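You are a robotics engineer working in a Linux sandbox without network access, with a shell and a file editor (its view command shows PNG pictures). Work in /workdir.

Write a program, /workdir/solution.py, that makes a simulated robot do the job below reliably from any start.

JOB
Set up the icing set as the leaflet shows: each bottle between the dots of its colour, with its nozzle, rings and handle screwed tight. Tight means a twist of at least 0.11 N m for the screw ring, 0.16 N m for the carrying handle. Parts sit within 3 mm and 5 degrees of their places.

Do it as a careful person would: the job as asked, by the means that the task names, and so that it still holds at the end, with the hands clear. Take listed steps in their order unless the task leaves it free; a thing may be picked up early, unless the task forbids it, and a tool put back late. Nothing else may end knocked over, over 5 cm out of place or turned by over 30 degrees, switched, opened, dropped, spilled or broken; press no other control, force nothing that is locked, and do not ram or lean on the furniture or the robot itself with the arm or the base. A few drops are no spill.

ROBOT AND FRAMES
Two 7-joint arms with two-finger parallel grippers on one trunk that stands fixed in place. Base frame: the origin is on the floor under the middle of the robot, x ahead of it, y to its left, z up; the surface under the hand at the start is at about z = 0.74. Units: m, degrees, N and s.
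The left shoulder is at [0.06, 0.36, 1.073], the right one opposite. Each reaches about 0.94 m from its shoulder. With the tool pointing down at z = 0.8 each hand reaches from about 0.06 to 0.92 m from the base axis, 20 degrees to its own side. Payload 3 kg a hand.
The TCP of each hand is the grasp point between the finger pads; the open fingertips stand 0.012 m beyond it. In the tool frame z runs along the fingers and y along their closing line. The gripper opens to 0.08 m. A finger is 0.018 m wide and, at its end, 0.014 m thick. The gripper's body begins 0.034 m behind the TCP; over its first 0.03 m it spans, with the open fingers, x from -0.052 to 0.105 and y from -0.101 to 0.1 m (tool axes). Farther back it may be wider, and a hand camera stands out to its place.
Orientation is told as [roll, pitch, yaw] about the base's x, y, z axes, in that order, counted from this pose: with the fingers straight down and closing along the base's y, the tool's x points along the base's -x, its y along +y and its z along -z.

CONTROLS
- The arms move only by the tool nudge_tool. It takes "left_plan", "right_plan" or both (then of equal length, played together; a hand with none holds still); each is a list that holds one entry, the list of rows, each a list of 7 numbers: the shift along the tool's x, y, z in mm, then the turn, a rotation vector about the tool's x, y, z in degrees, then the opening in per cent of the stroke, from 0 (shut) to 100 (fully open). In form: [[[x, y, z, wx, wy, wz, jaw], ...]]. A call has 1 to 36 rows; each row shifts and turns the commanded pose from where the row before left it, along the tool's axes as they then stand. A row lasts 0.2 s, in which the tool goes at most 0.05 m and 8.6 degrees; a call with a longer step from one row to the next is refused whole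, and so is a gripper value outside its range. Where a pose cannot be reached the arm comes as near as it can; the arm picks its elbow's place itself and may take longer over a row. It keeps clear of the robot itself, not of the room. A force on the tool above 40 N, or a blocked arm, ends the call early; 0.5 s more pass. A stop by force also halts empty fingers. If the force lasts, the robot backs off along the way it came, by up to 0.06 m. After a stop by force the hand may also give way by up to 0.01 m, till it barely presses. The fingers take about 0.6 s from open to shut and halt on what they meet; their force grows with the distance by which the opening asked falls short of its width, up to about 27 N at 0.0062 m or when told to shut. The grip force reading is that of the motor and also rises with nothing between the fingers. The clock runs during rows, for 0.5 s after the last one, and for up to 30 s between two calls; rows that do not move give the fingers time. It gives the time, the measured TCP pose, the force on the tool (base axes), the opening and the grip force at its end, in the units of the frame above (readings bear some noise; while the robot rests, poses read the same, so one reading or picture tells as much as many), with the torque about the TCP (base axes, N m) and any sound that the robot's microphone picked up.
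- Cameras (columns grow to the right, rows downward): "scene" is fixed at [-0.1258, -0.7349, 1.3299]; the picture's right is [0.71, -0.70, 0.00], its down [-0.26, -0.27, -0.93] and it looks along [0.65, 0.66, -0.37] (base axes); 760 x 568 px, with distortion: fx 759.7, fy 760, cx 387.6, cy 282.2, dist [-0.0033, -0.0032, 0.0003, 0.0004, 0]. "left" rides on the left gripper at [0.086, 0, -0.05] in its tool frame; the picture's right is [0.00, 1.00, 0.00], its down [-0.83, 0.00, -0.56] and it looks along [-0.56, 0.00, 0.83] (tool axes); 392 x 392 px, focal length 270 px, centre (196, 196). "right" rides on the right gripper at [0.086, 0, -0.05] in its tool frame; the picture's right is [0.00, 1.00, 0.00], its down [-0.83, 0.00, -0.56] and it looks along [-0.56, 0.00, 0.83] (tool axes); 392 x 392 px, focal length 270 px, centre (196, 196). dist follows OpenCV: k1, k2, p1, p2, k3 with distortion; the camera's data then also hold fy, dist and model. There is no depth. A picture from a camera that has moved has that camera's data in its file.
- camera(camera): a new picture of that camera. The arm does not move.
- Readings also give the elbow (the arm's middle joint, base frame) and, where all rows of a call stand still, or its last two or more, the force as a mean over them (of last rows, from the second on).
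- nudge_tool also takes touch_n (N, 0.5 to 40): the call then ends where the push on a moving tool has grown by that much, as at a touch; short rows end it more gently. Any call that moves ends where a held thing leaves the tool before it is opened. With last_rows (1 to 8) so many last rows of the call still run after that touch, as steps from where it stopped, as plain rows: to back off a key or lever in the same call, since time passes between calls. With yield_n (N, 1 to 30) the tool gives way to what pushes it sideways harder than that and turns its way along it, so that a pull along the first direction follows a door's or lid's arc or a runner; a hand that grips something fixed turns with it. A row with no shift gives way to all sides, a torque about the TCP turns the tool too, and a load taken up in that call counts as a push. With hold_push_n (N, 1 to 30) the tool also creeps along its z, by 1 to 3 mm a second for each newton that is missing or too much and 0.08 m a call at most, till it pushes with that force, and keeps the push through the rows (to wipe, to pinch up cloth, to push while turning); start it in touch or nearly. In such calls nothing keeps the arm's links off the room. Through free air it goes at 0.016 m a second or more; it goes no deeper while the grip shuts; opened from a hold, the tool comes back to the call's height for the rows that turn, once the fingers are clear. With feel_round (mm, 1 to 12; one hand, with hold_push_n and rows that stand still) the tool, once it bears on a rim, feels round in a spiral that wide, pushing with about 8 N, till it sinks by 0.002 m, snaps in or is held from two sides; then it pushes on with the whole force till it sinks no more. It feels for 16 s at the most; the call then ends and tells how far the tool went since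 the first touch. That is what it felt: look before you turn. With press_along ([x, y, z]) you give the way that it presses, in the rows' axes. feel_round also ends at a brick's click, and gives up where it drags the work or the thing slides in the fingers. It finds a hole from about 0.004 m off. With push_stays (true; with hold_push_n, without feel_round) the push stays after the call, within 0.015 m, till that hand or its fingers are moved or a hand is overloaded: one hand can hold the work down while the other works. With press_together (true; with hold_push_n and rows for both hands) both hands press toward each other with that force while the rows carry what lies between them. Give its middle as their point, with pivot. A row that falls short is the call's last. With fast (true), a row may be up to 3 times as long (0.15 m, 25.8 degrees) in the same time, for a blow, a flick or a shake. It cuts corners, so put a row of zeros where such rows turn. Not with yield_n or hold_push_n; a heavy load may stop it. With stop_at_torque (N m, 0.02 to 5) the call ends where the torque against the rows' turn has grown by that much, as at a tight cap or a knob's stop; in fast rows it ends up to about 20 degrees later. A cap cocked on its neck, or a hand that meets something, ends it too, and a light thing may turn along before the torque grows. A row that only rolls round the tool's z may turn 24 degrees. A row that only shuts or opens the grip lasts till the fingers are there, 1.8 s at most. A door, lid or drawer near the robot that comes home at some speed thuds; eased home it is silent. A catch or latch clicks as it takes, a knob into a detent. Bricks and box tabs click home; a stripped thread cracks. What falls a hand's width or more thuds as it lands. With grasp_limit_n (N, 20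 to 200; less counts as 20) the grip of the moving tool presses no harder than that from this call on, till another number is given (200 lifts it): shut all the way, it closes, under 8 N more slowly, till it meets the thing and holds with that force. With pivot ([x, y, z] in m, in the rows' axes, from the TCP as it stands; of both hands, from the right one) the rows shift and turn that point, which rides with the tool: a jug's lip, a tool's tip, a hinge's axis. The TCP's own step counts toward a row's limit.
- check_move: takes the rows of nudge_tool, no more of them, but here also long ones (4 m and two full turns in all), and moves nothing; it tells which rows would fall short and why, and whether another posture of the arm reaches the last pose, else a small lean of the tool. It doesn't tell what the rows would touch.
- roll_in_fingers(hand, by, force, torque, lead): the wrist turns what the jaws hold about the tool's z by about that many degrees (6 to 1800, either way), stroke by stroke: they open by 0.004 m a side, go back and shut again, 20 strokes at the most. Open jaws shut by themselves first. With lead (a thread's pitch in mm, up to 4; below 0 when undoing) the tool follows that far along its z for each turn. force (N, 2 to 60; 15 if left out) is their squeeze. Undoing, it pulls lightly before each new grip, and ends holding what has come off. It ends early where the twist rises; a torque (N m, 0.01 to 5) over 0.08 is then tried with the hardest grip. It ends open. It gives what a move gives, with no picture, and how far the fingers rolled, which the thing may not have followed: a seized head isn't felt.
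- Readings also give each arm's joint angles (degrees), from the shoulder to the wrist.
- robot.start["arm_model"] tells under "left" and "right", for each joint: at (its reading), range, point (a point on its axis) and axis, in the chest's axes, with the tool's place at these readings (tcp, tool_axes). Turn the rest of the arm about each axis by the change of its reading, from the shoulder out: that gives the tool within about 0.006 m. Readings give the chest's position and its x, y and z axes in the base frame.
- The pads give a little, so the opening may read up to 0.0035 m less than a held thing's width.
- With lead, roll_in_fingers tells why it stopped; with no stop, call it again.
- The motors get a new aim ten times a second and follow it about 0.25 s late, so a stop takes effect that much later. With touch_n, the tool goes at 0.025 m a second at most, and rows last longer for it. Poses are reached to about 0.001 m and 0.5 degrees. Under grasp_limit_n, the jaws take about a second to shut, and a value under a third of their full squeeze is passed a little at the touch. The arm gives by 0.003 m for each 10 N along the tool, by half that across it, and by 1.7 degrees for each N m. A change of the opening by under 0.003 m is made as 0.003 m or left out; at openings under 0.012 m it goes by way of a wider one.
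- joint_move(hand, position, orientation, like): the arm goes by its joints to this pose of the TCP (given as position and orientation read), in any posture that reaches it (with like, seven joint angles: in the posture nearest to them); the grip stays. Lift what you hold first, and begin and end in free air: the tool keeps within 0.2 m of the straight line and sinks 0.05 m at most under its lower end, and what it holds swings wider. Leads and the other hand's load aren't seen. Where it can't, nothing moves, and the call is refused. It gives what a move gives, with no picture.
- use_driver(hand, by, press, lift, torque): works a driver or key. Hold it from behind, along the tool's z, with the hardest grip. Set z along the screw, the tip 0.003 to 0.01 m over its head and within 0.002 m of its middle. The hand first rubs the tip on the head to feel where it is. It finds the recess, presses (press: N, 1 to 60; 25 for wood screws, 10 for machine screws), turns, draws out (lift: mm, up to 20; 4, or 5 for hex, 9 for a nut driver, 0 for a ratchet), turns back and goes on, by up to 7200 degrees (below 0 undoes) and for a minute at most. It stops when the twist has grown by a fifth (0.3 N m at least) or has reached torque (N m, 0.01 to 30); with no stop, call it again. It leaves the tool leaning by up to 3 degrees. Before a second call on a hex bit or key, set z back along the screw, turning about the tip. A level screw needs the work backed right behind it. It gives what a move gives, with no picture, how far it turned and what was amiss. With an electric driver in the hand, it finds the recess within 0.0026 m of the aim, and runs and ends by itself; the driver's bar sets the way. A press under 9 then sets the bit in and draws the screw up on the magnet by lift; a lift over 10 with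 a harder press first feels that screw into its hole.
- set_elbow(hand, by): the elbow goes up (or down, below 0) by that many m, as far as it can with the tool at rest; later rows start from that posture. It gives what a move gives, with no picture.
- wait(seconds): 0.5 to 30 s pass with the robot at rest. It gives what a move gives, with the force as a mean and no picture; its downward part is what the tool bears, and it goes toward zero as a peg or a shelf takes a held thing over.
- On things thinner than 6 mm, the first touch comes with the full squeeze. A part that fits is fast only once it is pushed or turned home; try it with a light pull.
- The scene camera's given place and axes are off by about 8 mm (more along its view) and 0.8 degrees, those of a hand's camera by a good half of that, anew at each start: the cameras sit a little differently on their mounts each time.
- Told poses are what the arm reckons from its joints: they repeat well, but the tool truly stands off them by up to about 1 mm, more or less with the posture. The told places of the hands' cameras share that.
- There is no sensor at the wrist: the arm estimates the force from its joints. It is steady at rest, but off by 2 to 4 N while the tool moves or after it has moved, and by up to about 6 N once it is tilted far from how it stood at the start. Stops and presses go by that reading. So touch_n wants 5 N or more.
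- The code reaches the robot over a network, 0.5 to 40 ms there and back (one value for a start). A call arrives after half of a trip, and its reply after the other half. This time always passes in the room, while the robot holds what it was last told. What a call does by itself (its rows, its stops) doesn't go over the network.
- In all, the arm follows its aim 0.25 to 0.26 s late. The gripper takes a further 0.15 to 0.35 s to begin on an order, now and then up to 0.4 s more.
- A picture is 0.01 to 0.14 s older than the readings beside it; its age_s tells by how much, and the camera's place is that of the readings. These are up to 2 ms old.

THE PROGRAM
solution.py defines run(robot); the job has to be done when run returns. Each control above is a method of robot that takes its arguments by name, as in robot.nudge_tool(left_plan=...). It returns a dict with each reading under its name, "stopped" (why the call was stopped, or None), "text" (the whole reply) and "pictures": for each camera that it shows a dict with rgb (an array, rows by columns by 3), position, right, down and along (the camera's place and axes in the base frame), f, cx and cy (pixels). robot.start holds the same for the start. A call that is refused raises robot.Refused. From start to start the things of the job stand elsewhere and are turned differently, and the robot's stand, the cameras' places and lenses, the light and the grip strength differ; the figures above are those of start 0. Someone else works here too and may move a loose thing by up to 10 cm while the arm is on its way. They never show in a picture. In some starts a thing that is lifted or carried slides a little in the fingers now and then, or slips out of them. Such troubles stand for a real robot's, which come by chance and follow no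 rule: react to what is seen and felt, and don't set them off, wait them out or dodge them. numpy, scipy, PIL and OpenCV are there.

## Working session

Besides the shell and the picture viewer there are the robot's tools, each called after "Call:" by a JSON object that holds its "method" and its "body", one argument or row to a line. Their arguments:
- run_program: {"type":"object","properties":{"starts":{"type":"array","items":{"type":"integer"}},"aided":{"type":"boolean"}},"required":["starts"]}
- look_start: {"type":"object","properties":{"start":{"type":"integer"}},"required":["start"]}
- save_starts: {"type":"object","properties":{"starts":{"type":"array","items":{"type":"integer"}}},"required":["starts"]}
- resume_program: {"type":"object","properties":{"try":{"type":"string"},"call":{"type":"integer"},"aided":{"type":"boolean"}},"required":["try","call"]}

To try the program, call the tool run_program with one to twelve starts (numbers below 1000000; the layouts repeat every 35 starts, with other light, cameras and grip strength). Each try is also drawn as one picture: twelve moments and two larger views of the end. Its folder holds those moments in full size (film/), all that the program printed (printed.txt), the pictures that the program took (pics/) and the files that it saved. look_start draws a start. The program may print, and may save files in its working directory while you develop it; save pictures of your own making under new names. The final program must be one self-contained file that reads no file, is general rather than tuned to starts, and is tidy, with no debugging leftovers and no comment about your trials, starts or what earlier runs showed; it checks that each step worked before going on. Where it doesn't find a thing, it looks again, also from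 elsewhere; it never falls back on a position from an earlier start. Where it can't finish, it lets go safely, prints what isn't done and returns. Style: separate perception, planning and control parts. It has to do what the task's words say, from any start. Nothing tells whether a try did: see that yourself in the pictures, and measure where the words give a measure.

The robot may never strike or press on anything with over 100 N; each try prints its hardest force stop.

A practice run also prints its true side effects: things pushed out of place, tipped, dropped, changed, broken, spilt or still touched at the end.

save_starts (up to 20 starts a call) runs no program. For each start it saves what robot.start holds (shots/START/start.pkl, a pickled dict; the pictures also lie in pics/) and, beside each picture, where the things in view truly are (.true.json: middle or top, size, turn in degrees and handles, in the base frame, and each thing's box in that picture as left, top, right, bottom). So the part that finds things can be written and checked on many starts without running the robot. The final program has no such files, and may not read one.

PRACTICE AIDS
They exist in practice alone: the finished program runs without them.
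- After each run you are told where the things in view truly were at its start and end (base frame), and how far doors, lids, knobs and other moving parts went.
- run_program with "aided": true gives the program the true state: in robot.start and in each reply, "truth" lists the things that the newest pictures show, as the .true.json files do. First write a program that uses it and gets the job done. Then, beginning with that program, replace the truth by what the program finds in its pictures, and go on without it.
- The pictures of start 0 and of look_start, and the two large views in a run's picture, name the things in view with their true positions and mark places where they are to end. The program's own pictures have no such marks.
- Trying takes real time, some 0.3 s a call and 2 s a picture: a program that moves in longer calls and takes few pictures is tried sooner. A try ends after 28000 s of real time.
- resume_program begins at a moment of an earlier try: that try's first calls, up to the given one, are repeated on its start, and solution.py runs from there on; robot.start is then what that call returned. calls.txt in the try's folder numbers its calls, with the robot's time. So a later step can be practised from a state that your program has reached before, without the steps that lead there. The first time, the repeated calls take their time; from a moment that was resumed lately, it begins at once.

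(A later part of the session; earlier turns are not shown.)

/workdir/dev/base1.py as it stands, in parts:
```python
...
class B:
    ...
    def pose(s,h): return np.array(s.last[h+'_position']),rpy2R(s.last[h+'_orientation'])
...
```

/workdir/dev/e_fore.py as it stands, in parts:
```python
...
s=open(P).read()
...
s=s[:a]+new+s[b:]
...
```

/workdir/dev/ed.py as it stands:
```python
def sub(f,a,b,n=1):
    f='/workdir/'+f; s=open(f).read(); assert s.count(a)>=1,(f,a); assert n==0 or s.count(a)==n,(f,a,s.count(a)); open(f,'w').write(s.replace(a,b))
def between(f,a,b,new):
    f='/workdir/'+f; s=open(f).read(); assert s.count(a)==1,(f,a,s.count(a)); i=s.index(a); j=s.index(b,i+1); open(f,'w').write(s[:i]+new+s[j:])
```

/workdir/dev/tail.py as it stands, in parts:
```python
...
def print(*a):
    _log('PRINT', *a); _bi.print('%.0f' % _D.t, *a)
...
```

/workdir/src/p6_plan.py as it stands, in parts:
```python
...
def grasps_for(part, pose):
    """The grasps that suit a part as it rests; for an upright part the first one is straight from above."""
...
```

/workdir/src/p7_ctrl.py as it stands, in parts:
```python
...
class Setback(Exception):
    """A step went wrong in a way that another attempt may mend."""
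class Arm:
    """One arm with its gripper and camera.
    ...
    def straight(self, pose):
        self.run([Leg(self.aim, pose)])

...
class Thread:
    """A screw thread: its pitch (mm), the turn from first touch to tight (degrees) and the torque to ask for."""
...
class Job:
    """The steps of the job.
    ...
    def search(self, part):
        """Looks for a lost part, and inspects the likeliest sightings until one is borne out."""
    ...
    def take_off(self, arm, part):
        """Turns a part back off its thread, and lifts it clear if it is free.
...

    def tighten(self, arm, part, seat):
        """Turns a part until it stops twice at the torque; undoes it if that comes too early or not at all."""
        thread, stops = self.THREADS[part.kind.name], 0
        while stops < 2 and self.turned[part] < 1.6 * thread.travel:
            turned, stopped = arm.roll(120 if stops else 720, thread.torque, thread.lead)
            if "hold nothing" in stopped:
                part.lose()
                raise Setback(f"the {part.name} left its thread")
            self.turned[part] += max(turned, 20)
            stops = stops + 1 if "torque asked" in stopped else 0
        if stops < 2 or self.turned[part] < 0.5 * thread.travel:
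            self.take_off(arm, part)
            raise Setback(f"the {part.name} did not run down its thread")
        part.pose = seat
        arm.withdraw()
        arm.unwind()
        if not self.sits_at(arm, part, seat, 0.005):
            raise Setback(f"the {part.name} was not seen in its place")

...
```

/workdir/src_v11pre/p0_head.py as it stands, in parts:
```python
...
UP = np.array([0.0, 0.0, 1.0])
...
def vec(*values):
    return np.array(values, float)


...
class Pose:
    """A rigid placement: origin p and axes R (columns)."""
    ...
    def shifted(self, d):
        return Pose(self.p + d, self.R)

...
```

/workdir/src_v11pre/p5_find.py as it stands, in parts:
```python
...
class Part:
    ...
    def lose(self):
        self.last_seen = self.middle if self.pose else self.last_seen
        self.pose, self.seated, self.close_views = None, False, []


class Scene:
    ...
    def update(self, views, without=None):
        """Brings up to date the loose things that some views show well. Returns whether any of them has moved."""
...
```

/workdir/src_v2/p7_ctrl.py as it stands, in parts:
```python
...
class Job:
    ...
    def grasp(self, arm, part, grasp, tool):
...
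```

View /workdir/runs/040_start234/film.png

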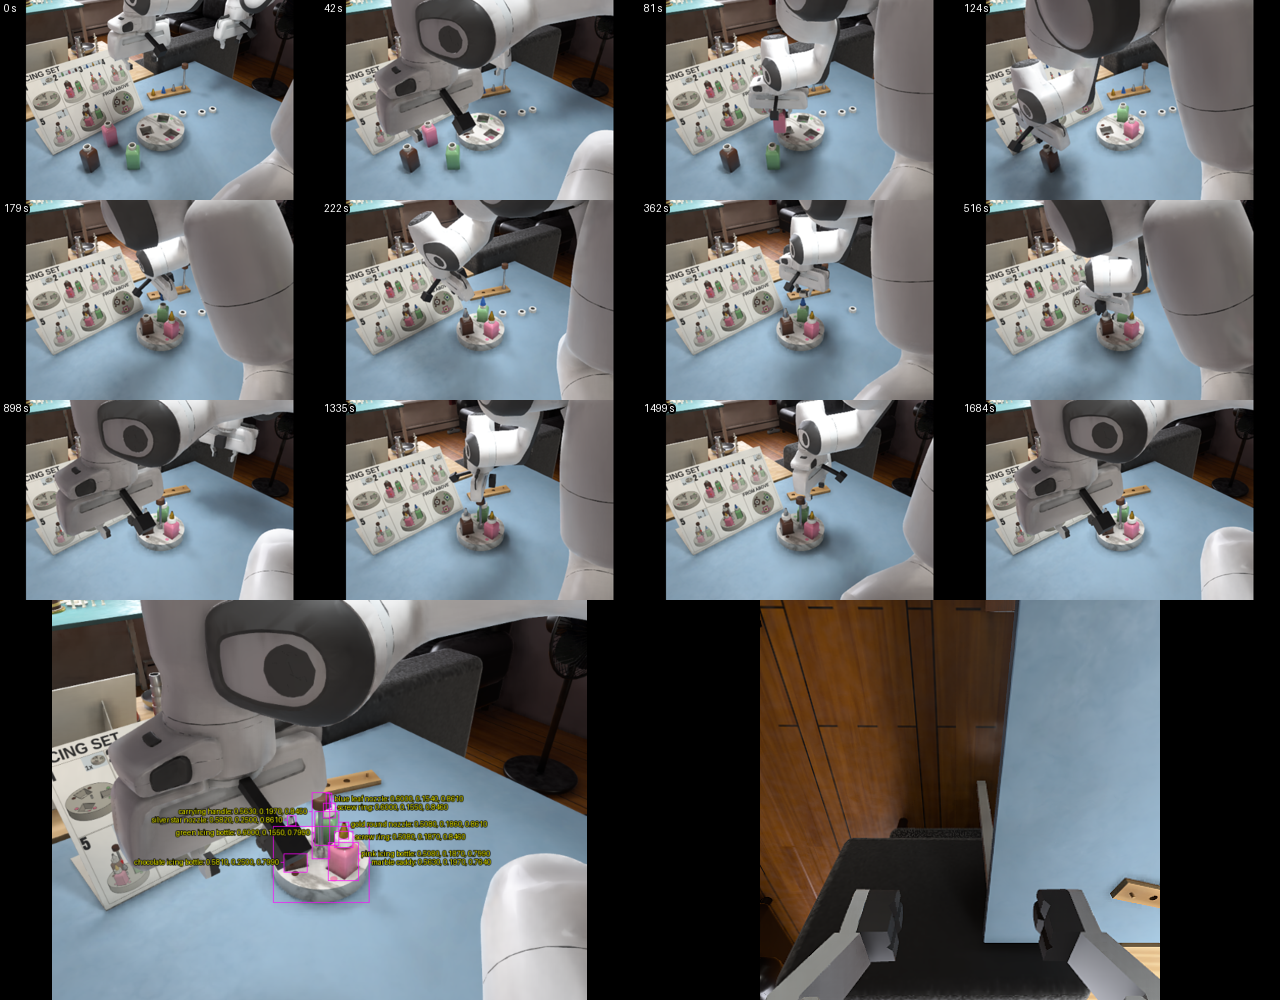

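```bash
cd /workdir && sed -n 1,232p src/p7_ctrl.py; ls runs/040_start234/pics | tail -30 | tr '\n' ' '
```

```text
# ----------------------------------------------------------------------------------------------------------------
# Control
# ----------------------------------------------------------------------------------------------------------------

class Setback(Exception):
    """A step went wrong in a way that another attempt may mend."""


class Arm:
    """One arm with its gripper and camera.

    aim follows the pose last commanded, from which rows are counted; load is (part, its pose in the tool frame)
    while a part is held; grasp is set while the fingers stand round a part; origin holds the poses of tool and
    part at the last taking.
    """

    def __init__(self, robot, side):
        self.robot, self.side = robot, side
        self.mount = np.zeros(6)
        self.load = self.grasp = self.origin = None
        self.note(robot.start)
        self.aim, self.jaw = self.pose, self.opening

    def note(self, reply):
        turned = Rotation.from_euler("xyz", reply[f"{self.side}_orientation"], degrees=True).as_matrix()
        self.pose = Pose(reply[f"{self.side}_position"], turned @ TOOL_DOWN)
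        self.opening, self.elbow = reply[f"{self.side}_opening"], vec(*reply[f"{self.side}_elbow"])
        joints, self.clock = reply[f"{self.side}_joint angles"], reply["time"]
        self.twist, self.wrist = joints[0] - joints[2], -SIDES[self.side] * joints[6]
        if self.load:
            self.load[0].pose = self.pose @ self.load[1]
        return reply

    def nudge(self, rows, **options):
        jaw = float(np.clip(100 * self.jaw / STROKE, 0, 100))
        plan = [[float(x) for x in row] + [jaw] for row in rows]
        return self.note(self.robot.nudge_tool(**{f"{self.side}_plan": [plan]}, **options))["stopped"]

    def play(self, poses, **options):
        """Sends one row for each pose. Returns why the call was stopped, or None."""
        steps = [a.inverse() @ b for a, b in zip([self.aim] + poses, poses)]
        stopped = self.nudge([[*(1000 * s.p), *Rotation.from_matrix(s.R).as_rotvec(degrees=True)] for s in steps],
                             **options)
        self.aim = self.pose if stopped else poses[-1]
        return stopped

    def lags(self, times=1):
        distance, angle = self.aim.gap(self.pose)
        return distance > 0.004 * times or angle > 2 * times

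    def follow(self, poses):
        """Moves through poses, one per row, and makes up for a small shortfall."""
        for first in range(0, len(poses), 36):
            stopped = self.play(poses[first:first + 36])
            if self.lags():
                stopped = self.play([self.aim] * 2)
            if self.lags() and not self.lags(3):
                goal, self.aim = self.aim, self.pose
                stopped = self.play([goal] * 2)
            if stopped or self.lags():
                self.aim = self.pose
                raise Setback(stopped or f"the {self.side} arm fell short")
            self.aim = Leg(self.aim, self.pose).at(0.3)

    def elbow_room(self):
        """How much farther the elbow may swing out to its side, where a wall may stand."""
        return ELBOW_LIMIT - SIDES[self.side] * self.elbow[1]

    def run(self, legs):
        """Follows some legs, with pauses to raise the elbow, which swings out as the tool turns.

        Once the upper arm is twisted, the elbow also swings out as the arm folds, so the pauses come sooner.
        """
        step, turn_step = (0.028, 6.5) if self.load else (0.04, 7.5)
        poses = [pose for leg in legs for pose in leg.rows(step, turn_step)]
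        while poses:
            travel, turned = np.cumsum([a.gap(b) for a, b in zip([self.aim] + poses, poses)], 0).T
            most_travel = max(self.elbow_room() / 1.5, 0.07) if abs(self.twist) > 45 else np.inf
            most_turn = turned[-1] / (1 + turned[-1] // 70) + 4
            count = max(np.sum((travel <= most_travel) & (turned <= most_turn)), 1)
            self.follow(poses[:count])
            poses = poses[count:]
            if poses:
                self.raise_elbow()

    def straight(self, pose):
        self.run([Leg(self.aim, pose)])

    def feel(self, pose, force):
        """Goes slowly straight to a pose. Returns True if it met something on the way."""
        leg = Leg(self.aim, pose)
        poses = [leg.at(t) for t in np.linspace(0, 1, int(leg.length / 0.003) + 2)[1:]]
        for first in range(0, len(poses), 36):
            stopped = self.play(poses[first:first + 36], touch_n=force)
            if stopped and "as much as was asked" not in stopped:
                raise Setback(stopped)
            if stopped or self.lags():
                return True
        return False

    def unwind(self):
        """Turns the wrist away from the end of its range."""
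        off_middle = self.wrist - 45 * SIDES[self.side]
        if abs(off_middle) > 125:
            self.straight(self.aim @ Pose(0 * UP, turn(UP, -np.sign(off_middle) * 50)))

    def raise_elbow(self):
        sideways = unit(np.cross(UP, self.pose.backed(0.2).p - shoulder(self.side)))
        if abs((self.elbow - shoulder(self.side)) @ sideways) > (0.09 if self.elbow_room() > 0.07 else 0.07):
            self.note(self.robot.set_elbow(hand=self.side, by=0.15))

    def is_flipped(self):
        return abs(wrap(self.wrist - Posture(self.side, self.pose).roll)) > 80

    def unfold(self):
        """Brings an arm back into its usual posture: the elbow up, and the wrist not flipped over."""
        self.raise_elbow()
        if self.is_flipped():
            self.straight(self.aim.shifted(max(1.02 - self.aim.p[2], 0) * UP))
            self.straight(Pose(self.aim.p, aligning(self.aim.axis, -UP) @ self.aim.R))
        if self.is_flipped():
            with suppress(self.robot.Refused):
                self.note(self.robot.joint_move(hand=self.side, position=parking_pose(self.side).p.tolist(),
                                                orientation=[0, 0, 0], like=[0, -45, 0, 155, 0, 70, 0]))
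            self.aim = self.pose

    def feel_round(self, width):
        """Presses down and searches in a spiral for the hole."""
        down = [float(x) for x in self.aim.R.T @ -UP]
        self.nudge([[0] * 6] * 4, hold_push_n=8, feel_round=width, press_along=down)
        self.aim = self.pose

    def set_jaw(self, opening):
        self.jaw = opening
        self.nudge([[0] * 6])

    def roll(self, angle, torque, lead):
        """Turns the held part about the tool's axis. Returns how far, and why it was stopped."""
        reply = self.note(self.robot.roll_in_fingers(hand=self.side, by=angle, force=15, torque=torque, lead=lead))
        self.aim, self.jaw = self.pose, self.opening
        return abs(reply.get("fingers rolled", 0.0)), reply["stopped"] or ""

    def close_in(self, part, grasp, tool):
        """Brings the open fingers round a part; a shallow grasp goes on until the fingertips touch."""
        self.grasp, self.jaw = grasp, grasp.opening
        self.straight(tool.backed(0.04))
        self.feel(tool.backed(-0.7 * grasp.short), 12)
        if (tool.p - self.pose.p) @ tool.axis > 0.003:
            part.lose()
            raise Setback(f"the fingers met something on the way to the {part.name}")

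    def grips(self):
        """Whether the fingers stand as far apart as the grasp needs."""
        return abs(self.opening - self.grasp.width) < 0.004

    def shut_on(self, part):
        self.set_jaw(0.0)
        if not self.grips():
            part.lose()
            raise Setback(f"the fingers did not close on the {part.name}")
        grip = self.pose.inverse() @ part.pose
        self.load = part, grip.shifted(vec(0, -(grip @ (self.grasp.height * UP))[1], 0))
        self.origin, part.close_views = (self.pose, part.pose), []

    def check_hold(self):
        """Shuts the fingers again, and gives the part up unless they still hold it as they did."""
        self.set_jaw(0.0)
        if not self.grips():
            self.give_up()

    def give_up(self):
        """Lowers whatever is left in the fingers until it touches, and counts the part as lost."""
        if self.opening > 0.004:
            self.feel(self.aim.shifted((TABLE - self.aim.p[2]) * UP), 6)
        self.load[0].lose()
        self.load = None

    def release(self):
        self.load = None
        self.set_jaw(self.grasp.opening)

    def withdraw(self):
        """Opens the fingers and draws them back from what they stand round."""
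        self.release()
        self.grasp = None
        self.straight(self.aim.backed(Planner.HOVER))

    def look(self):
        picture = self.robot.camera(camera=self.side)["pictures"][self.side]
        return View(picture, self.pose, self.opening, self.mount)


class Thread:
    """A screw thread: its pitch (mm), the turn from first touch to tight (degrees) and the torque to ask for."""

    def __init__(self, lead, travel, torque):
        self.lead, self.travel, self.torque = lead, travel, torque


class Job:
    """The steps of the job.

    turned counts the degrees that each part has gone down its thread; tight holds the part that has been screwed
    tight on each bottle and on the caddy; put_off holds the parts that were passed over once.
    """

    ATTEMPTS, PATIENCE = 12, 3600
    THREADS = {"ring": Thread(3.0, 900, 0.24), "handle": Thread(1.25, 1400, 0.27)}

    def __init__(self, robot):
        self.robot = robot
        self.scene = Scene()
        self.planner = Planner(self.scene)
        self.arms = {side: Arm(robot, side) for side in SIDES}
        self.surveyed = self.caddy_in_doubt = False
        self.turned, self.tight, self.put_off = Counter(), {}, set()

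    # Getting about

    def go(self, arm, pose):
        """Takes an arm to a pose, clear of the things and of the other hand."""
        other_hand = self.arms[OTHER[arm.side]].pose
        arm.unfold()
        arm.run(self.planner.route(arm.side, arm.aim, pose, max(arm.jaw, arm.opening), arm.load, other_hand))

    def park(self, arm):
        if arm.pose.gap(parking_pose(arm.side))[0] > 0.02:
            self.go(arm, parking_pose(arm.side))

    def travel(self, arm, pose):
295_left.json 295_left.png 297_left.json 297_left.png 300_left.json 300_left.png 304_left.json 304_left.png 321_left.json 321_left.png 324_left.json 324_left.png 326_left.json 326_left.png 329_left.json 329_left.png 332_left.json 332_left.png 344_left.json 344_left.png 347_left.json 347_left.png 349_left.json 349_left.png 352_left.json 352_left.png 355_left.json 355_left.png 366_left.json 366_left.png 
```

```bash
cd /workdir && cat > solution.py <<'E'
def run(robot):
    def show(tag, r):
        h = [t for t in (r.get('truth') or []) if 'handle' in t['name']]
        print(tag, r['time'], r['left_position'], r['left_orientation'], 'op', r['left_opening'], 'F', r['left_wrist_force'], 'j', r['left_joint angles'], 'rolled', r.get('fingers rolled'), '|', r['stopped'], '|', [(t['centre'], t['yaw'], t['tilt']) for t in h], {k: v for k, v in r.items() if not k.startswith(('left', 'right', 'chest', 'stopped')) and k not in ('text', 'time', 'truth', 'pictures', 'arm_model')})
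    show('start', robot.start)
    show('cam', robot.camera(camera='left'))
    stops = 0
    for k in range(4):
        r = robot.roll_in_fingers(hand='left', by=120 if stops else 720, force=15, torque=0.27, lead=1.25)
        show('roll', r)
        stops = stops + 1 if 'torque asked' in (r['stopped'] or '') else 0
        show('cam', robot.camera(camera='left'))
E
```

```text
(no output)
```

Call:
{"method": "resume_program", "body": {
  "try": "runs/040_start234",
  "call": 206,
  "aided": true
}}

```text
start 234: the program crashed; ended at 584 s after 1 calls; force stops 0; side effects: none; picture: runs/041_start234/film.png
truly, at the start (base frame, m): marble caddy middle [0.563, 0.197, 0.764], turned -79.0 degrees; chocolate icing bottle middle [0.578, 0.485, 0.789], turned -73.0 degrees; silver star nozzle middle [0.768, -0.044, 0.767], turned -106.0 degrees; pink icing bottle middle [0.642, 0.378, 0.789], turned -92.0 degrees; gold round nozzle middle [0.799, 0.062, 0.767], turned -106.0 degrees; green icing bottle middle [0.494, 0.366, 0.789], turned -127.0 degrees; blue leaf nozzle middle [0.784, 0.009, 0.767], turned -106.0 degrees; screw ring middle [0.602, 0.043, 0.747], turned 28.0 degrees; screw ring middle [0.553, -0.03, 0.747], turned 172.0 degrees; screw ring middle [0.539, -0.085, 0.747], turned -74.0 degrees; carrying handle middle [0.752, -0.099, 0.824], turned -106.0 degrees; icing set leaflet middle [0.822, 0.375, 0.873], turned -85.0 degrees; nozzle rack middle [0.775, -0.02, 0.753], turned -106.0 degrees
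truly, at the end (base frame, m): marble caddy middle [0.563, 0.197, 0.764], turned -79.0 degrees; chocolate icing bottle middle [0.581, 0.25, 0.799], turned -18.0 degrees; silver star nozzle middle [0.582, 0.25, 0.861], turned -134.0 degrees; pink icing bottle middle [0.508, 0.187, 0.799], turned -167.0 degrees; gold round nozzle middle [0.508, 0.186, 0.861], turned -37.0 degrees; green icing bottle middle [0.6, 0.155, 0.799], turned -138.0 degrees; blue leaf nozzle middle [0.6, 0.155, 0.861], turned -146.0 degrees; screw ring middle [0.508, 0.187, 0.846], turned 35.0 degrees; screw ring middle [0.6, 0.155, 0.846], turned 168.0 degrees; screw ring middle [0.581, 0.25, 0.846], turned -58.0 degrees; carrying handle middle [0.563, 0.197, 0.85], turned -78.0 degrees; icing set leaflet middle [0.822, 0.375, 0.873], turned -85.0 degrees; nozzle rack middle [0.775, -0.02, 0.753], turned -106.0 degrees
start 584.1 [0.3402, 0.4694, 1.0798] [0.0, 0.0, 0.0] op 0.0474 F [0.0, 0.6, 0.3] j [-26.8, -47.2, 4.9, 158.2, 3.9, 68.9, -24.8] rolled None | None | [([0.563, 0.197, 0.85], -78.0, 0)] {}
Traceback (most recent call last):
  File "solution.py", line 6, in run
    show('cam', robot.camera(camera='left'))
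    ~~~~^^^^^^^^^^^^^^^^^^^^^^^^^^^^^^^^^^^^
  File "solution.py", line 4, in show
    print(tag, r['time'], r['left_position'], r['left_orientation'], 'op', r['left_opening'], 'F', r['left_wrist_force'], 'j', r['left_joint angles'], 'rolled', r.get('fingers rolled'), '|', r['stopped'], '|', [(t['centre'], t['yaw'], t['tilt']) for t in h], {k: v for k, v in r.items() if not k.startswith(('left', 'right', 'chest', 'stopped')) and k not in ('text', 'time', 'truth', 'pictures', 'arm_model')})
               ~^^^^^^^^
KeyError: 'time'
```

```bash
cd /workdir && cp final_v11.py solution.py
```

```text
(no output)
```

```bash
cd /workdir && cat > solution.py <<'E'
def run(robot):
    def show(tag, r):
        h = [t for t in (r.get('truth') or []) if 'handle' in t['name'] or 'caddy' in t['name']]
        print(tag, r.get('time'), r.get('right_position'), r.get('right_orientation'), 'op', r.get('right_opening'), 'F', r.get('right_wrist_force'), 'j', r.get('right_joint angles'), 'rolled', r.get('fingers rolled'), '|', r.get('stopped'), '|', [(t['centre'], t['yaw'], t['tilt']) for t in h], {k: v for k, v in r.items() if not k.startswith(('left', 'right', 'chest', 'stopped')) and k not in ('text', 'time', 'truth', 'pictures', 'arm_model')})
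    show('start', robot.start)
    show('cam', robot.camera(camera='right'))
    stops = 0
    for k in range(3):
        r = robot.roll_in_fingers(hand='right', by=120 if stops else 720, force=15, torque=0.27, lead=1.25)
        show('roll', r)
        stops = stops + 1 if 'torque asked' in (r['stopped'] or '') else 0
        show('cam', robot.camera(camera='right'))
E
```

```text
(no output)
```

Call:
{"method": "resume_program", "body": {
  "try": "runs/040_start234",
  "call": 206,
  "aided": true
}}

```text
start 234: the program ran to its end; ended at 737 s after 7 calls; force stops 0; side effects: none; picture: runs/042_start234/film.png
truly, at the start (base frame, m): marble caddy middle [0.563, 0.197, 0.764], turned -79.0 degrees; chocolate icing bottle middle [0.578, 0.485, 0.789], turned -73.0 degrees; silver star nozzle middle [0.768, -0.044, 0.767], turned -106.0 degrees; pink icing bottle middle [0.642, 0.378, 0.789], turned -92.0 degrees; gold round nozzle middle [0.799, 0.062, 0.767], turned -106.0 degrees; green icing bottle middle [0.494, 0.366, 0.789], turned -127.0 degrees; blue leaf nozzle middle [0.784, 0.009, 0.767], turned -106.0 degrees; screw ring middle [0.602, 0.043, 0.747], turned 28.0 degrees; screw ring middle [0.553, -0.03, 0.747], turned 172.0 degrees; screw ring middle [0.539, -0.085, 0.747], turned -74.0 degrees; carrying handle middle [0.752, -0.099, 0.824], turned -106.0 degrees; icing set leaflet middle [0.822, 0.375, 0.873], turned -85.0 degrees; nozzle rack middle [0.775, -0.02, 0.753], turned -106.0 degrees
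truly, at the end (base frame, m): marble caddy middle [0.564, 0.197, 0.764], turned -79.0 degrees; chocolate icing bottle middle [0.581, 0.25, 0.799], turned -18.0 degrees; silver star nozzle middle [0.582, 0.25, 0.861], turned -134.0 degrees; pink icing bottle middle [0.508, 0.187, 0.799], turned -167.0 degrees; gold round nozzle middle [0.508, 0.186, 0.861], turned -37.0 degrees; green icing bottle middle [0.6, 0.155, 0.799], turned -138.0 degrees; blue leaf nozzle middle [0.6, 0.155, 0.861], turned -146.0 degrees; screw ring middle [0.508, 0.187, 0.846], turned 35.0 degrees; screw ring middle [0.6, 0.155, 0.846], turned 168.0 degrees; screw ring middle [0.581, 0.25, 0.846], turned -58.0 degrees; carrying handle middle [0.564, 0.197, 0.845], turned -77.0 degrees; icing set leaflet middle [0.822, 0.375, 0.873], turned -85.0 degrees; nozzle rack middle [0.775, -0.02, 0.753], turned -106.0 degrees
start 584.1 [0.5627, 0.1983, 0.9119] [0.1, -0.2, 89.9] op 0.0499 F [-2.6, -0.3, 0.7] j [35.8, 48.1, 17.9, 71.7, -14.7, 62.4, -35.1] rolled None | None | [([0.563, 0.197, 0.764], -79.0, 0), ([0.563, 0.197, 0.85], -78.0, 0)] {}
cam None None None op None F None j None rolled None | None | [([0.563, 0.197, 0.764], -79.0, 0), ([0.563, 0.197, 0.85], -78.0, 0)] {'taken': ''}
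roll 637.3 [0.5629, 0.1983, 0.9108] [0.6, -0.5, 89.7] op 0.0476 F [-2.8, -1.6, 0.8] j [34.7, 48.6, 19.4, 71.4, -15.4, 62.6, -34.6] rolled 720.0 | None | [([0.563, 0.197, 0.764], -79.0, 0), ([0.563, 0.197, 0.848], -79.0, 0)] {'fingers rolled': 720.0, 'strokes': 6}
cam None None None op None F None j None rolled None | None | [([0.563, 0.197, 0.764], -79.0, 0), ([0.563, 0.197, 0.848], -79.0, 0)] {'taken': ''}
roll 699.6 [0.5633, 0.1984, 0.9097] [0.8, -0.3, 66.8] op 0.0476 F [-2.7, -0.7, 1.5] j [37.0, 48.1, 15.9, 71.5, -12.3, 62.1, -13.2] rolled 720.0 | None | [([0.563, 0.197, 0.764], -79.0, 0), ([0.563, 0.197, 0.845], -74.0, 0)] {'fingers rolled': 720.0, 'strokes': 7}
cam None None None op None F None j None rolled None | None | [([0.563, 0.197, 0.764], -79.0, 0), ([0.563, 0.197, 0.845], -74.0, 0)] {'taken': ''}
roll 737.0 [0.563, 0.1978, 0.9121] [0.3, -0.5, 93.7] op 0.0471 F [-1.1, -1.5, -0.1] j [34.1, 48.5, 20.2, 71.7, -16.4, 62.5, -38.2] rolled 135.0 | the twist at the wrist rose to the torque asked for | [([0.564, 0.197, 0.764], -79.0, 0), ([0.564, 0.197, 0.845], -77.0, 0)] {'fingers rolled': 135.0, 'strokes': 5}
cam None None None op None F None j None rolled None | None | [([0.564, 0.197, 0.764], -79.0, 0), ([0.564, 0.197, 0.845], -77.0, 0)] {'taken': ''}
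```

```bash
cd /workdir && cp final_v11.py solution.py
```

```text
(no output)
```

```bash
cd /workdir && grep -h "roll_" runs/0[12]*_start*/log.txt runs/03*_start*/log.txt 2>/dev/null | grep -o "STOP [^{]*" | sed 's/[0-9.]\+/N/g' | sort | uniq -c | sort -rn | head; python - <<'E'
import re,glob
for f in sorted(glob.glob('/workdir/runs/02[5-9]_start*/log.txt')+glob.glob('/workdir/runs/03[0-2]_start*/log.txt'))[-45:]:
    out=[]
    for l in open(f):
        if 'roll_' in l and "'lead': 1.25" in l or 'roll_' in l and "'lead': -1.25" in l:
            z=re.search(r"\} \[[-0-9.]+, [-0-9.]+, ([0-9.]+)\]",l)[1]; r=re.search(r"'fingers rolled': ([-0-9.]+), 'strokes': (\d+)",l)
            out.append('%s:%s/%s%s'%(z[2:],r and r[1][:-2],r and r[2],'T' if 'torque asked' in l else '?' if 'STOP' in l else ''))
    if out: print(f.split('/')[-2],*out)
E
python - <<'E'
import re,glob
# handle rolls in the clean runs: durations of the last group of rolls
for f in sorted(glob.glob('/workdir/runs/03[3-6]_start*/calls.txt')+glob.glob('/workdir/runs/040_start*/calls.txt')):
    L=[l.split() for l in open(f)]; t=[float(l[1]) for l in L]; g=[];cur=[]
    for i,l in enumerate(L):
        if l[3]=='roll_in_fingers': cur.append(round(t[i]-t[i-1]))
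        elif cur: g.append(cur); cur=[]
    print(f.split('/')[-2],g if len(g)!=4 else [len(x) for x in g[:3]]+[g[3]])
E
```

```text
    494 STOP the twist at the wrist rose to the torque asked for 
    339 STOP the jaws are shut, and hold nothing 
     21 STOP it has come off its thread and is still held 
      1 STOP it turns too hard, or the strokes slip, at about N N m 
029_start103 9082:720/6 9066:710/7T 907:2/2T
029_start104 9097:720/6 9088:693/7T 9094:2/2T
029_start105 9092:720/6 9069:720/6 9073:2/2T 9079:1/2T
029_start107 9103:720/6 9078:710/7T 9083:1/2T
029_start108 9104:720/5 9094:672/6T 91:1/2T
029_start109 9101:720/5 9086:720/5 9094:2/2T 9104:16/2T
029_start110 9099:720/6 9093:692/7T 9097:1/2T
029_start111 9089:720/6 9077:693/7T 9083:1/2T
029_start112 9084:720/6 9065:693/7T 9067:2/2T
031_start106 909:720/5 9076:672/6T 9079:1/2T
031_start114 911:300/3 909:720/5 9083:415/5T 9087:2/2T
031_start116 9105:150/2 9102:150/3 9131:-660/5 9099:720/5 9082:720/5 9087:2/2T 9091:1/2T
031_start117 9108:300/3 9071:720/6 9074:400/6T 9084:42/2T
032_start113 9087:300/3 9045:720/5 904:441/5T 9045:31/2T
032_start115 915:30/1 9152:30/1 9205:-220/2? 9086:720/6 9081:701/7T 9088:1/2T
032_start118 9095:150/2 9093:150/2 9166:-490/5? 9086:720/5 9081:673/6T 9085:1/2T
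032_start119 9089:720/6 9068:711/7T 9073:1/2T
032_start120 9098:720/6 9092:701/7T 9097:1/2T
032_start121 912:30/1 9119:30/1 9143:-239/4? 9085:720/6 9059:720/6 9065:22/2T 9074:16/2T
033_start121 []
034_start200 [3, 3, 3, [43, 61, 13]]
034_start201 [3, 3, 3, [54, 62, 15, 13]]
034_start202 [3, 3, 3, [55, 63, 13]]
034_start203 [3, 3, 3, [53, 61, 13]]
034_start204 [3, 3, 3, [53, 60, 12]]
034_start205 [3, 3, 3, [42, 59, 12]]
034_start206 [3, 3, 3, [52, 52, 12, 14]]
034_start207 [3, 3, 3, [54, 65, 14]]
034_start208 [3, 3, 3, [54, 61, 14]]
034_start209 [3, 3, 3, [54, 61, 13]]
035_start210 [3, 3, 3, [54, 61, 13]]
035_start211 [3, 3, 3, [53, 61, 14]]
035_start212 [3, 3, 3, [54, 62, 13]]
035_start213 [3, 3, 3, [44, 62, 14]]
035_start214 [3, 3, 3, [44, 61, 13]]
035_start215 [3, 3, 3, [54, 62, 13]]
035_start216 [3, 3, 3, [55, 63, 14]]
035_start217 [3, 3, 3, [53, 60, 12]]
035_start218 [3, 3, 3, [45, 55, 23, 14]]
035_start219 [3, 3, 3, [54, 61, 13]]
035_start220 [3, 3, 3, [54, 53, 13, 13]]
035_start221 [3, 3, 3, [54, 62, 13]]
036_start222 [3, 3, 3, [54, 61, 13]]
036_start223 [3, 3, 3, [44, 61, 13]]
036_start224 [3, 3, 3, [52, 60, 12]]
036_start225 [3, 3, 3, [54, 61, 20, 22, 15]]
036_start226 [3, 3, 3, [53, 60, 13]]
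036_start227 [3, 3, 3, [43, 61, 13]]
036_start228 [3, 3, 3, [53, 61, 12]]
036_start229 [3, 3, 3, [53, 61, 14]]
036_start230 [3, 3, 3, [53, 60, 13]]
036_start231 [3, 3, 3, [45, 63, 14]]
036_start232 [3, 3, 3, [46, 56, 27, 17]]
036_start233 [3, 3, 3, [56, 63, 14]]
040_start234 [[54, 16, 13], [44, 22, 12], [44, 26, 13], [53, 54, 72, 18, 70, 40], [16, 10, 37, 22, 63, 18, 2], [15, 20, 37, 10, 76, 2], [31, 69], [50, 18, 48, 15]]
040_start235 [3, 3, 3, [54, 52, 21]]
040_start236 [3, 3, 3, [52, 60, 12]]
040_start237 [3, 3, 3, [54, 70, 13]]
040_start238 [3, 3, 3, [50, 58, 12]]
040_start239 [3, 3, 3, [55, 63, 14]]
040_start240 [3, 3, 3, [45, 53, 22, 14]]
040_start241 [3, 3, 3, [51, 58, 12]]
040_start242 [3, 3, 3, [52, 59, 13]]
040_start243 [3, 3, 3, [54, 62, 13]]
040_start244 [3, 3, 3, [52, 70, 12]]
040_start247 [3, 3, 3, [55, 63, 13]]
```

```bash
cd /workdir && cat > solution.py <<'E'
def run(robot):
    st = dict(robot.start)
    def show(tag, r):
        st.update(r)
        print(tag, r.get('time'), r.get('right_position'), r.get('right_orientation'), 'op', r.get('right_opening'), 'F', r.get('right_wrist_force'), 'rolled', r.get('fingers rolled'), r.get('strokes'), '|', r.get('stopped'))
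    def height(z):
        d = 1000 * (st['right_position'][2] - z)
        r = robot.nudge_tool(right_plan=[[[0, 0, d, 0, 0, 0, 100 * st['right_opening'] / 0.08]] + [[0, 0, 0, 0, 0, 0, 100 * st['right_opening'] / 0.08]]])
        st.update(r); print('  at', r['right_position'], r['stopped'])
    def roll(a):
        show('roll', robot.roll_in_fingers(hand='right', by=a, force=15, torque=0.27, lead=1.25))
    height(0.907)
    roll(720); roll(720)
    for z in (0.903, 0.903, 0.906, 0.909, 0.912, 0.915, 0.903):
        height(z); roll(120)
E
```

```text
(no output)
```

Call:
{"method": "resume_program", "body": {
  "try": "runs/040_start234",
  "call": 206,
  "aided": true
}}

```text
start 234: the program ran to its end; ended at 883 s after 17 calls; force stops 0; side effects: none; picture: runs/043_start234/film.png
truly, at the start (base frame, m): marble caddy middle [0.563, 0.197, 0.764], turned -79.0 degrees; chocolate icing bottle middle [0.578, 0.485, 0.789], turned -73.0 degrees; silver star nozzle middle [0.768, -0.044, 0.767], turned -106.0 degrees; pink icing bottle middle [0.642, 0.378, 0.789], turned -92.0 degrees; gold round nozzle middle [0.799, 0.062, 0.767], turned -106.0 degrees; green icing bottle middle [0.494, 0.366, 0.789], turned -127.0 degrees; blue leaf nozzle middle [0.784, 0.009, 0.767], turned -106.0 degrees; screw ring middle [0.602, 0.043, 0.747], turned 28.0 degrees; screw ring middle [0.553, -0.03, 0.747], turned 172.0 degrees; screw ring middle [0.539, -0.085, 0.747], turned -74.0 degrees; carrying handle middle [0.752, -0.099, 0.824], turned -106.0 degrees; icing set leaflet middle [0.822, 0.375, 0.873], turned -85.0 degrees; nozzle rack middle [0.775, -0.02, 0.753], turned -106.0 degrees
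truly, at the end (base frame, m): marble caddy middle [0.564, 0.197, 0.764], turned -79.0 degrees; chocolate icing bottle middle [0.581, 0.25, 0.799], turned -18.0 degrees; silver star nozzle middle [0.582, 0.25, 0.861], turned -134.0 degrees; pink icing bottle middle [0.508, 0.187, 0.799], turned -168.0 degrees; gold round nozzle middle [0.508, 0.186, 0.861], turned -37.0 degrees; green icing bottle middle [0.6, 0.155, 0.799], turned -138.0 degrees; blue leaf nozzle middle [0.6, 0.155, 0.861], turned -147.0 degrees; screw ring middle [0.508, 0.187, 0.846], turned 35.0 degrees; screw ring middle [0.6, 0.155, 0.846], turned 168.0 degrees; screw ring middle [0.581, 0.25, 0.846], turned -58.0 degrees; carrying handle middle [0.564, 0.197, 0.845], turned -78.0 degrees; icing set leaflet middle [0.822, 0.375, 0.873], turned -85.0 degrees; nozzle rack middle [0.775, -0.02, 0.753], turned -106.0 degrees
  at [0.5626, 0.1981, 0.9071] None
roll 638.2 [0.563, 0.1974, 0.9053] [0.7, 0.0, 89.0] op 0.0481 F [-2.0, -0.5, 0.6] rolled 720.0 6 | None
roll 691.3 [0.5631, 0.1992, 0.9042] [0.9, -0.3, 88.7] op 0.0481 F [-1.7, -0.4, -0.8] rolled 720.0 6 | None
  at [0.5629, 0.199, 0.9031] None
roll 709.3 [0.5631, 0.1983, 0.9038] [0.7, 0.9, 24.0] op 0.0481 F [-2.6, 0.7, 1.0] rolled 57.0 2 | the twist at the wrist rose to the torque asked for
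  at [0.5632, 0.1983, 0.9028] None
roll 728.2 [0.563, 0.1984, 0.904] [-0.3, 1.1, -36.0] op 0.0481 F [-1.9, -0.2, 1.7] rolled 120.0 2 | None
  at [0.5629, 0.1983, 0.9053] None
roll 754.1 [0.5637, 0.1976, 0.9065] [-0.2, 1.2, -35.7] op 0.0478 F [-1.1, -0.7, -0.7] rolled 120.0 2 | None
  at [0.5637, 0.1974, 0.9086] None
roll 798.2 [0.563, 0.1981, 0.9108] [-0.3, 1.0, -44.7] op 0.0476 F [-2.7, 0.8, -0.5] rolled 120.0 5 | None
  at [0.5632, 0.1979, 0.9117] None
roll 835.0 [0.5634, 0.1978, 0.9131] [-0.4, 1.0, -58.5] op 0.0474 F [-2.8, -0.1, -0.2] rolled 120.0 4 | None
  at [0.5633, 0.1978, 0.9153] None
roll 854.8 [0.5634, 0.1979, 0.9151] [-0.6, 1.1, -58.4] op 0.0471 F [-0.9, -0.5, 1.2] rolled 120.0 2 | None
  at [0.5635, 0.1982, 0.9035] None
roll 882.9 [0.5633, 0.1977, 0.9041] [-0.7, 1.0, -64.1] op 0.0481 F [-2.5, 0.4, 0.5] rolled 120.0 3 | None
```

```bash
cd /workdir && cp final_v11.py solution.py
```

```text
(no output)
```

```bash
cd /workdir && python - <<'E'
import re,glob,collections
tot=[]
for f in glob.glob('/workdir/runs/02[0-9]_start*/log.txt'):
    t=0
    for l in open(f):
        if '-- tighten' in l: t=0
        if 'roll_' in l and "'lead': 3.0" in l and t is not None:
            r=re.search(r"'fingers rolled': ([-0-9.]+)",l); t+=float(r[1]) if r else 0
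            if 'torque asked' in l: tot.append(int(t)); t=None
tot.sort(); print(len(tot),tot[:5],tot[len(tot)//2],tot[-12:])
E
cp -r src src_v11 && cd dev && cat > e_slide.py <<'E'
from ed import *
F='src/p7_ctrl.py'
between(F,'class Thread:','class Job:','''class Thread:
    """A screw thread: its pitch (mm) and the turn from first touch to tight (degrees).

    torque is the twist to ask for; enough is a lesser one that is still well above what counts as tight.
    """

    def __init__(self, lead, travel, torque, enough):
        self.lead, self.travel, self.torque, self.enough = lead, travel, torque, enough


''')
sub(F,'Thread(3.0, 900, 0.24), "handle": Thread(1.25, 1400, 0.27)','Thread(3.0, 900, 0.24, 0.15), "handle": Thread(1.25, 1400, 0.27, 0.195)')
between(F,'    def tighten(self, arm, part, seat):','        part.pose = seat\n','''    def turn_down(self, arm, part, angle, torque):
        """Turns a part on down its thread. Returns whether the twist rose to a torque."""
        turned, stopped = arm.roll(angle, torque, self.THREADS[part.kind.name].lead)
        if "hold nothing" in stopped:
            part.lose()
            raise Setback(f"the {part.name} left its thread")
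        self.turned[part] += max(turned, 20)
        return "torque asked" in stopped

    def run_home(self, arm, part, seat):
        """Turns a part until it stops twice. Returns False if that comes too early or not at all.

        Fingers that turn on past the thread's end are sliding round the part, which is then as tight as they can
        make it. They take a fresh hold and check that it withstands the lesser torque.
        """
        thread, stops = self.THREADS[part.kind.name], 0
        while stops < 2 and self.turned[part] < 1.7 * thread.travel:
            to_go = 1.1 * thread.travel - self.turned[part]
            angle = 120 if stops else float(np.clip(to_go, 120, 720))
            is_stopped = self.turn_down(arm, part, angle, thread.torque)
            if not is_stopped and angle >= to_go:
                arm.straight(arm.aim.shifted((seat.p[2] + arm.grasp.height - arm.aim.p[2]) * UP))
                is_stopped = self.turn_down(arm, part, 120, thread.enough)
            stops = stops + 1 if is_stopped else 0
        return stops == 2 and self.turned[part] >= 0.5 * thread.travel

    def tighten(self, arm, part, seat):
        """Screws a part tight and checks that it sits in its place; undoes it if it doesn't run home."""
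        if not self.run_home(arm, part, seat):
            self.take_off(arm, part)
            raise Setback(f"the {part.name} did not run down its thread")
''')
E
PYTHONPATH=. python e_slide.py && cd .. && ./build.sh final && cp solution.py final_v12.py && cat >> solution.py <<'E'


_roll = Arm.roll
def _r2(s, a, t, l):
    out = _roll(s, a, t, l); print('%.0f' % s.clock, 'roll', a, t, out, s.pose.p, 'wrist %.0f' % s.wrist); return out
Arm.roll = _r2
def run(robot):
    job = Job(robot); arm = job.arms['right']; part = job.scene.handle
    part.pose = Pose(vec(0.5627, 0.1983, 0.780)); arm.grasp = grasps_for(part, part.pose)[0]
    seat = Pose(vec(0.5627, 0.1983, 0.775))
    print('home', job.run_home(arm, part, seat), job.turned[part])
    job.turned[part] = 1500
    print('again', job.run_home(arm, part, seat), job.turned[part])
    arm.roll(120, 0.235, 1.25)
E
```

```text
96 [722, 722, 722, 731, 731] 732 [748, 748, 749, 752, 752, 753, 753, 753, 753, 753, 753, 768]
2378 solution.py
```

Call:
{"method": "resume_program", "body": {
  "try": "runs/040_start234",
  "call": 206,
  "aided": true
}}

```text
start 234: the program ran to its end; ended at 827 s after 11 calls; force stops 0; side effects: none; picture: runs/044_start234/film.png
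truly, at the start (base frame, m): marble caddy middle [0.563, 0.197, 0.764], turned -79.0 degrees; chocolate icing bottle middle [0.578, 0.485, 0.789], turned -73.0 degrees; silver star nozzle middle [0.768, -0.044, 0.767], turned -106.0 degrees; pink icing bottle middle [0.642, 0.378, 0.789], turned -92.0 degrees; gold round nozzle middle [0.799, 0.062, 0.767], turned -106.0 degrees; green icing bottle middle [0.494, 0.366, 0.789], turned -127.0 degrees; blue leaf nozzle middle [0.784, 0.009, 0.767], turned -106.0 degrees; screw ring middle [0.602, 0.043, 0.747], turned 28.0 degrees; screw ring middle [0.553, -0.03, 0.747], turned 172.0 degrees; screw ring middle [0.539, -0.085, 0.747], turned -74.0 degrees; carrying handle middle [0.752, -0.099, 0.824], turned -106.0 degrees; icing set leaflet middle [0.822, 0.375, 0.873], turned -85.0 degrees; nozzle rack middle [0.775, -0.02, 0.753], turned -106.0 degrees
truly, at the end (base frame, m): marble caddy middle [0.563, 0.197, 0.764], turned -79.0 degrees; chocolate icing bottle middle [0.581, 0.25, 0.799], turned -18.0 degrees; silver star nozzle middle [0.582, 0.25, 0.861], turned -134.0 degrees; pink icing bottle middle [0.508, 0.187, 0.799], turned -168.0 degrees; gold round nozzle middle [0.508, 0.186, 0.861], turned -37.0 degrees; green icing bottle middle [0.6, 0.155, 0.799], turned -138.0 degrees; blue leaf nozzle middle [0.6, 0.155, 0.861], turned -146.0 degrees; screw ring middle [0.508, 0.187, 0.846], turned 35.0 degrees; screw ring middle [0.6, 0.155, 0.846], turned 168.0 degrees; screw ring middle [0.581, 0.25, 0.846], turned -58.0 degrees; carrying handle middle [0.563, 0.197, 0.845], turned -77.0 degrees; icing set leaflet middle [0.822, 0.375, 0.873], turned -85.0 degrees; nozzle rack middle [0.775, -0.02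, 0.753], turned -106.0 degrees
637 roll 720.0 0.27 (720.0, '') [0.563  0.1979 0.911 ] wrist -34
690 roll 720.0 0.27 (720.0, '') [0.5635 0.1976 0.9096] wrist -34
701 roll 120.0 0.27 (120.0, '') [0.5627 0.1986 0.9103] wrist 78
721 roll 120 0.195 (1.0, 'the twist at the wrist rose to the torque asked for') [0.5633 0.1982 0.906 ] wrist 92
740 roll 120 0.27 (2.0, 'the twist at the wrist rose to the torque asked for') [0.5632 0.1984 0.9065] wrist 46
home True 1600.0
766 roll 120.0 0.27 (120.0, '') [0.5627 0.1983 0.9081] wrist 104
788 roll 120 0.195 (2.0, 'the twist at the wrist rose to the torque asked for') [0.5632 0.1982 0.9067] wrist -2
814 roll 120 0.27 (110.0, 'the twist at the wrist rose to the torque asked for') [0.5633 0.1986 0.9076] wrist -5
again True 1750.0
827 roll 120 0.235 (2.0, 'the twist at the wrist rose to the torque asked for') [0.5631 0.1986 0.9084] wrist 1
```

```bash
cd /workdir && cp final_v11.py solution.py
```

```text
(no output)
```

```bash
cd /workdir && cp final_v12.py solution.py && awk 'length>120' solution.py | wc -l && tail -4 solution.py
```

```text
0

def run(robot):
    undone = Job(robot).perform()
    print("Not done: " + "; ".join(undone) + "." if undone else "The icing set is assembled.")
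```

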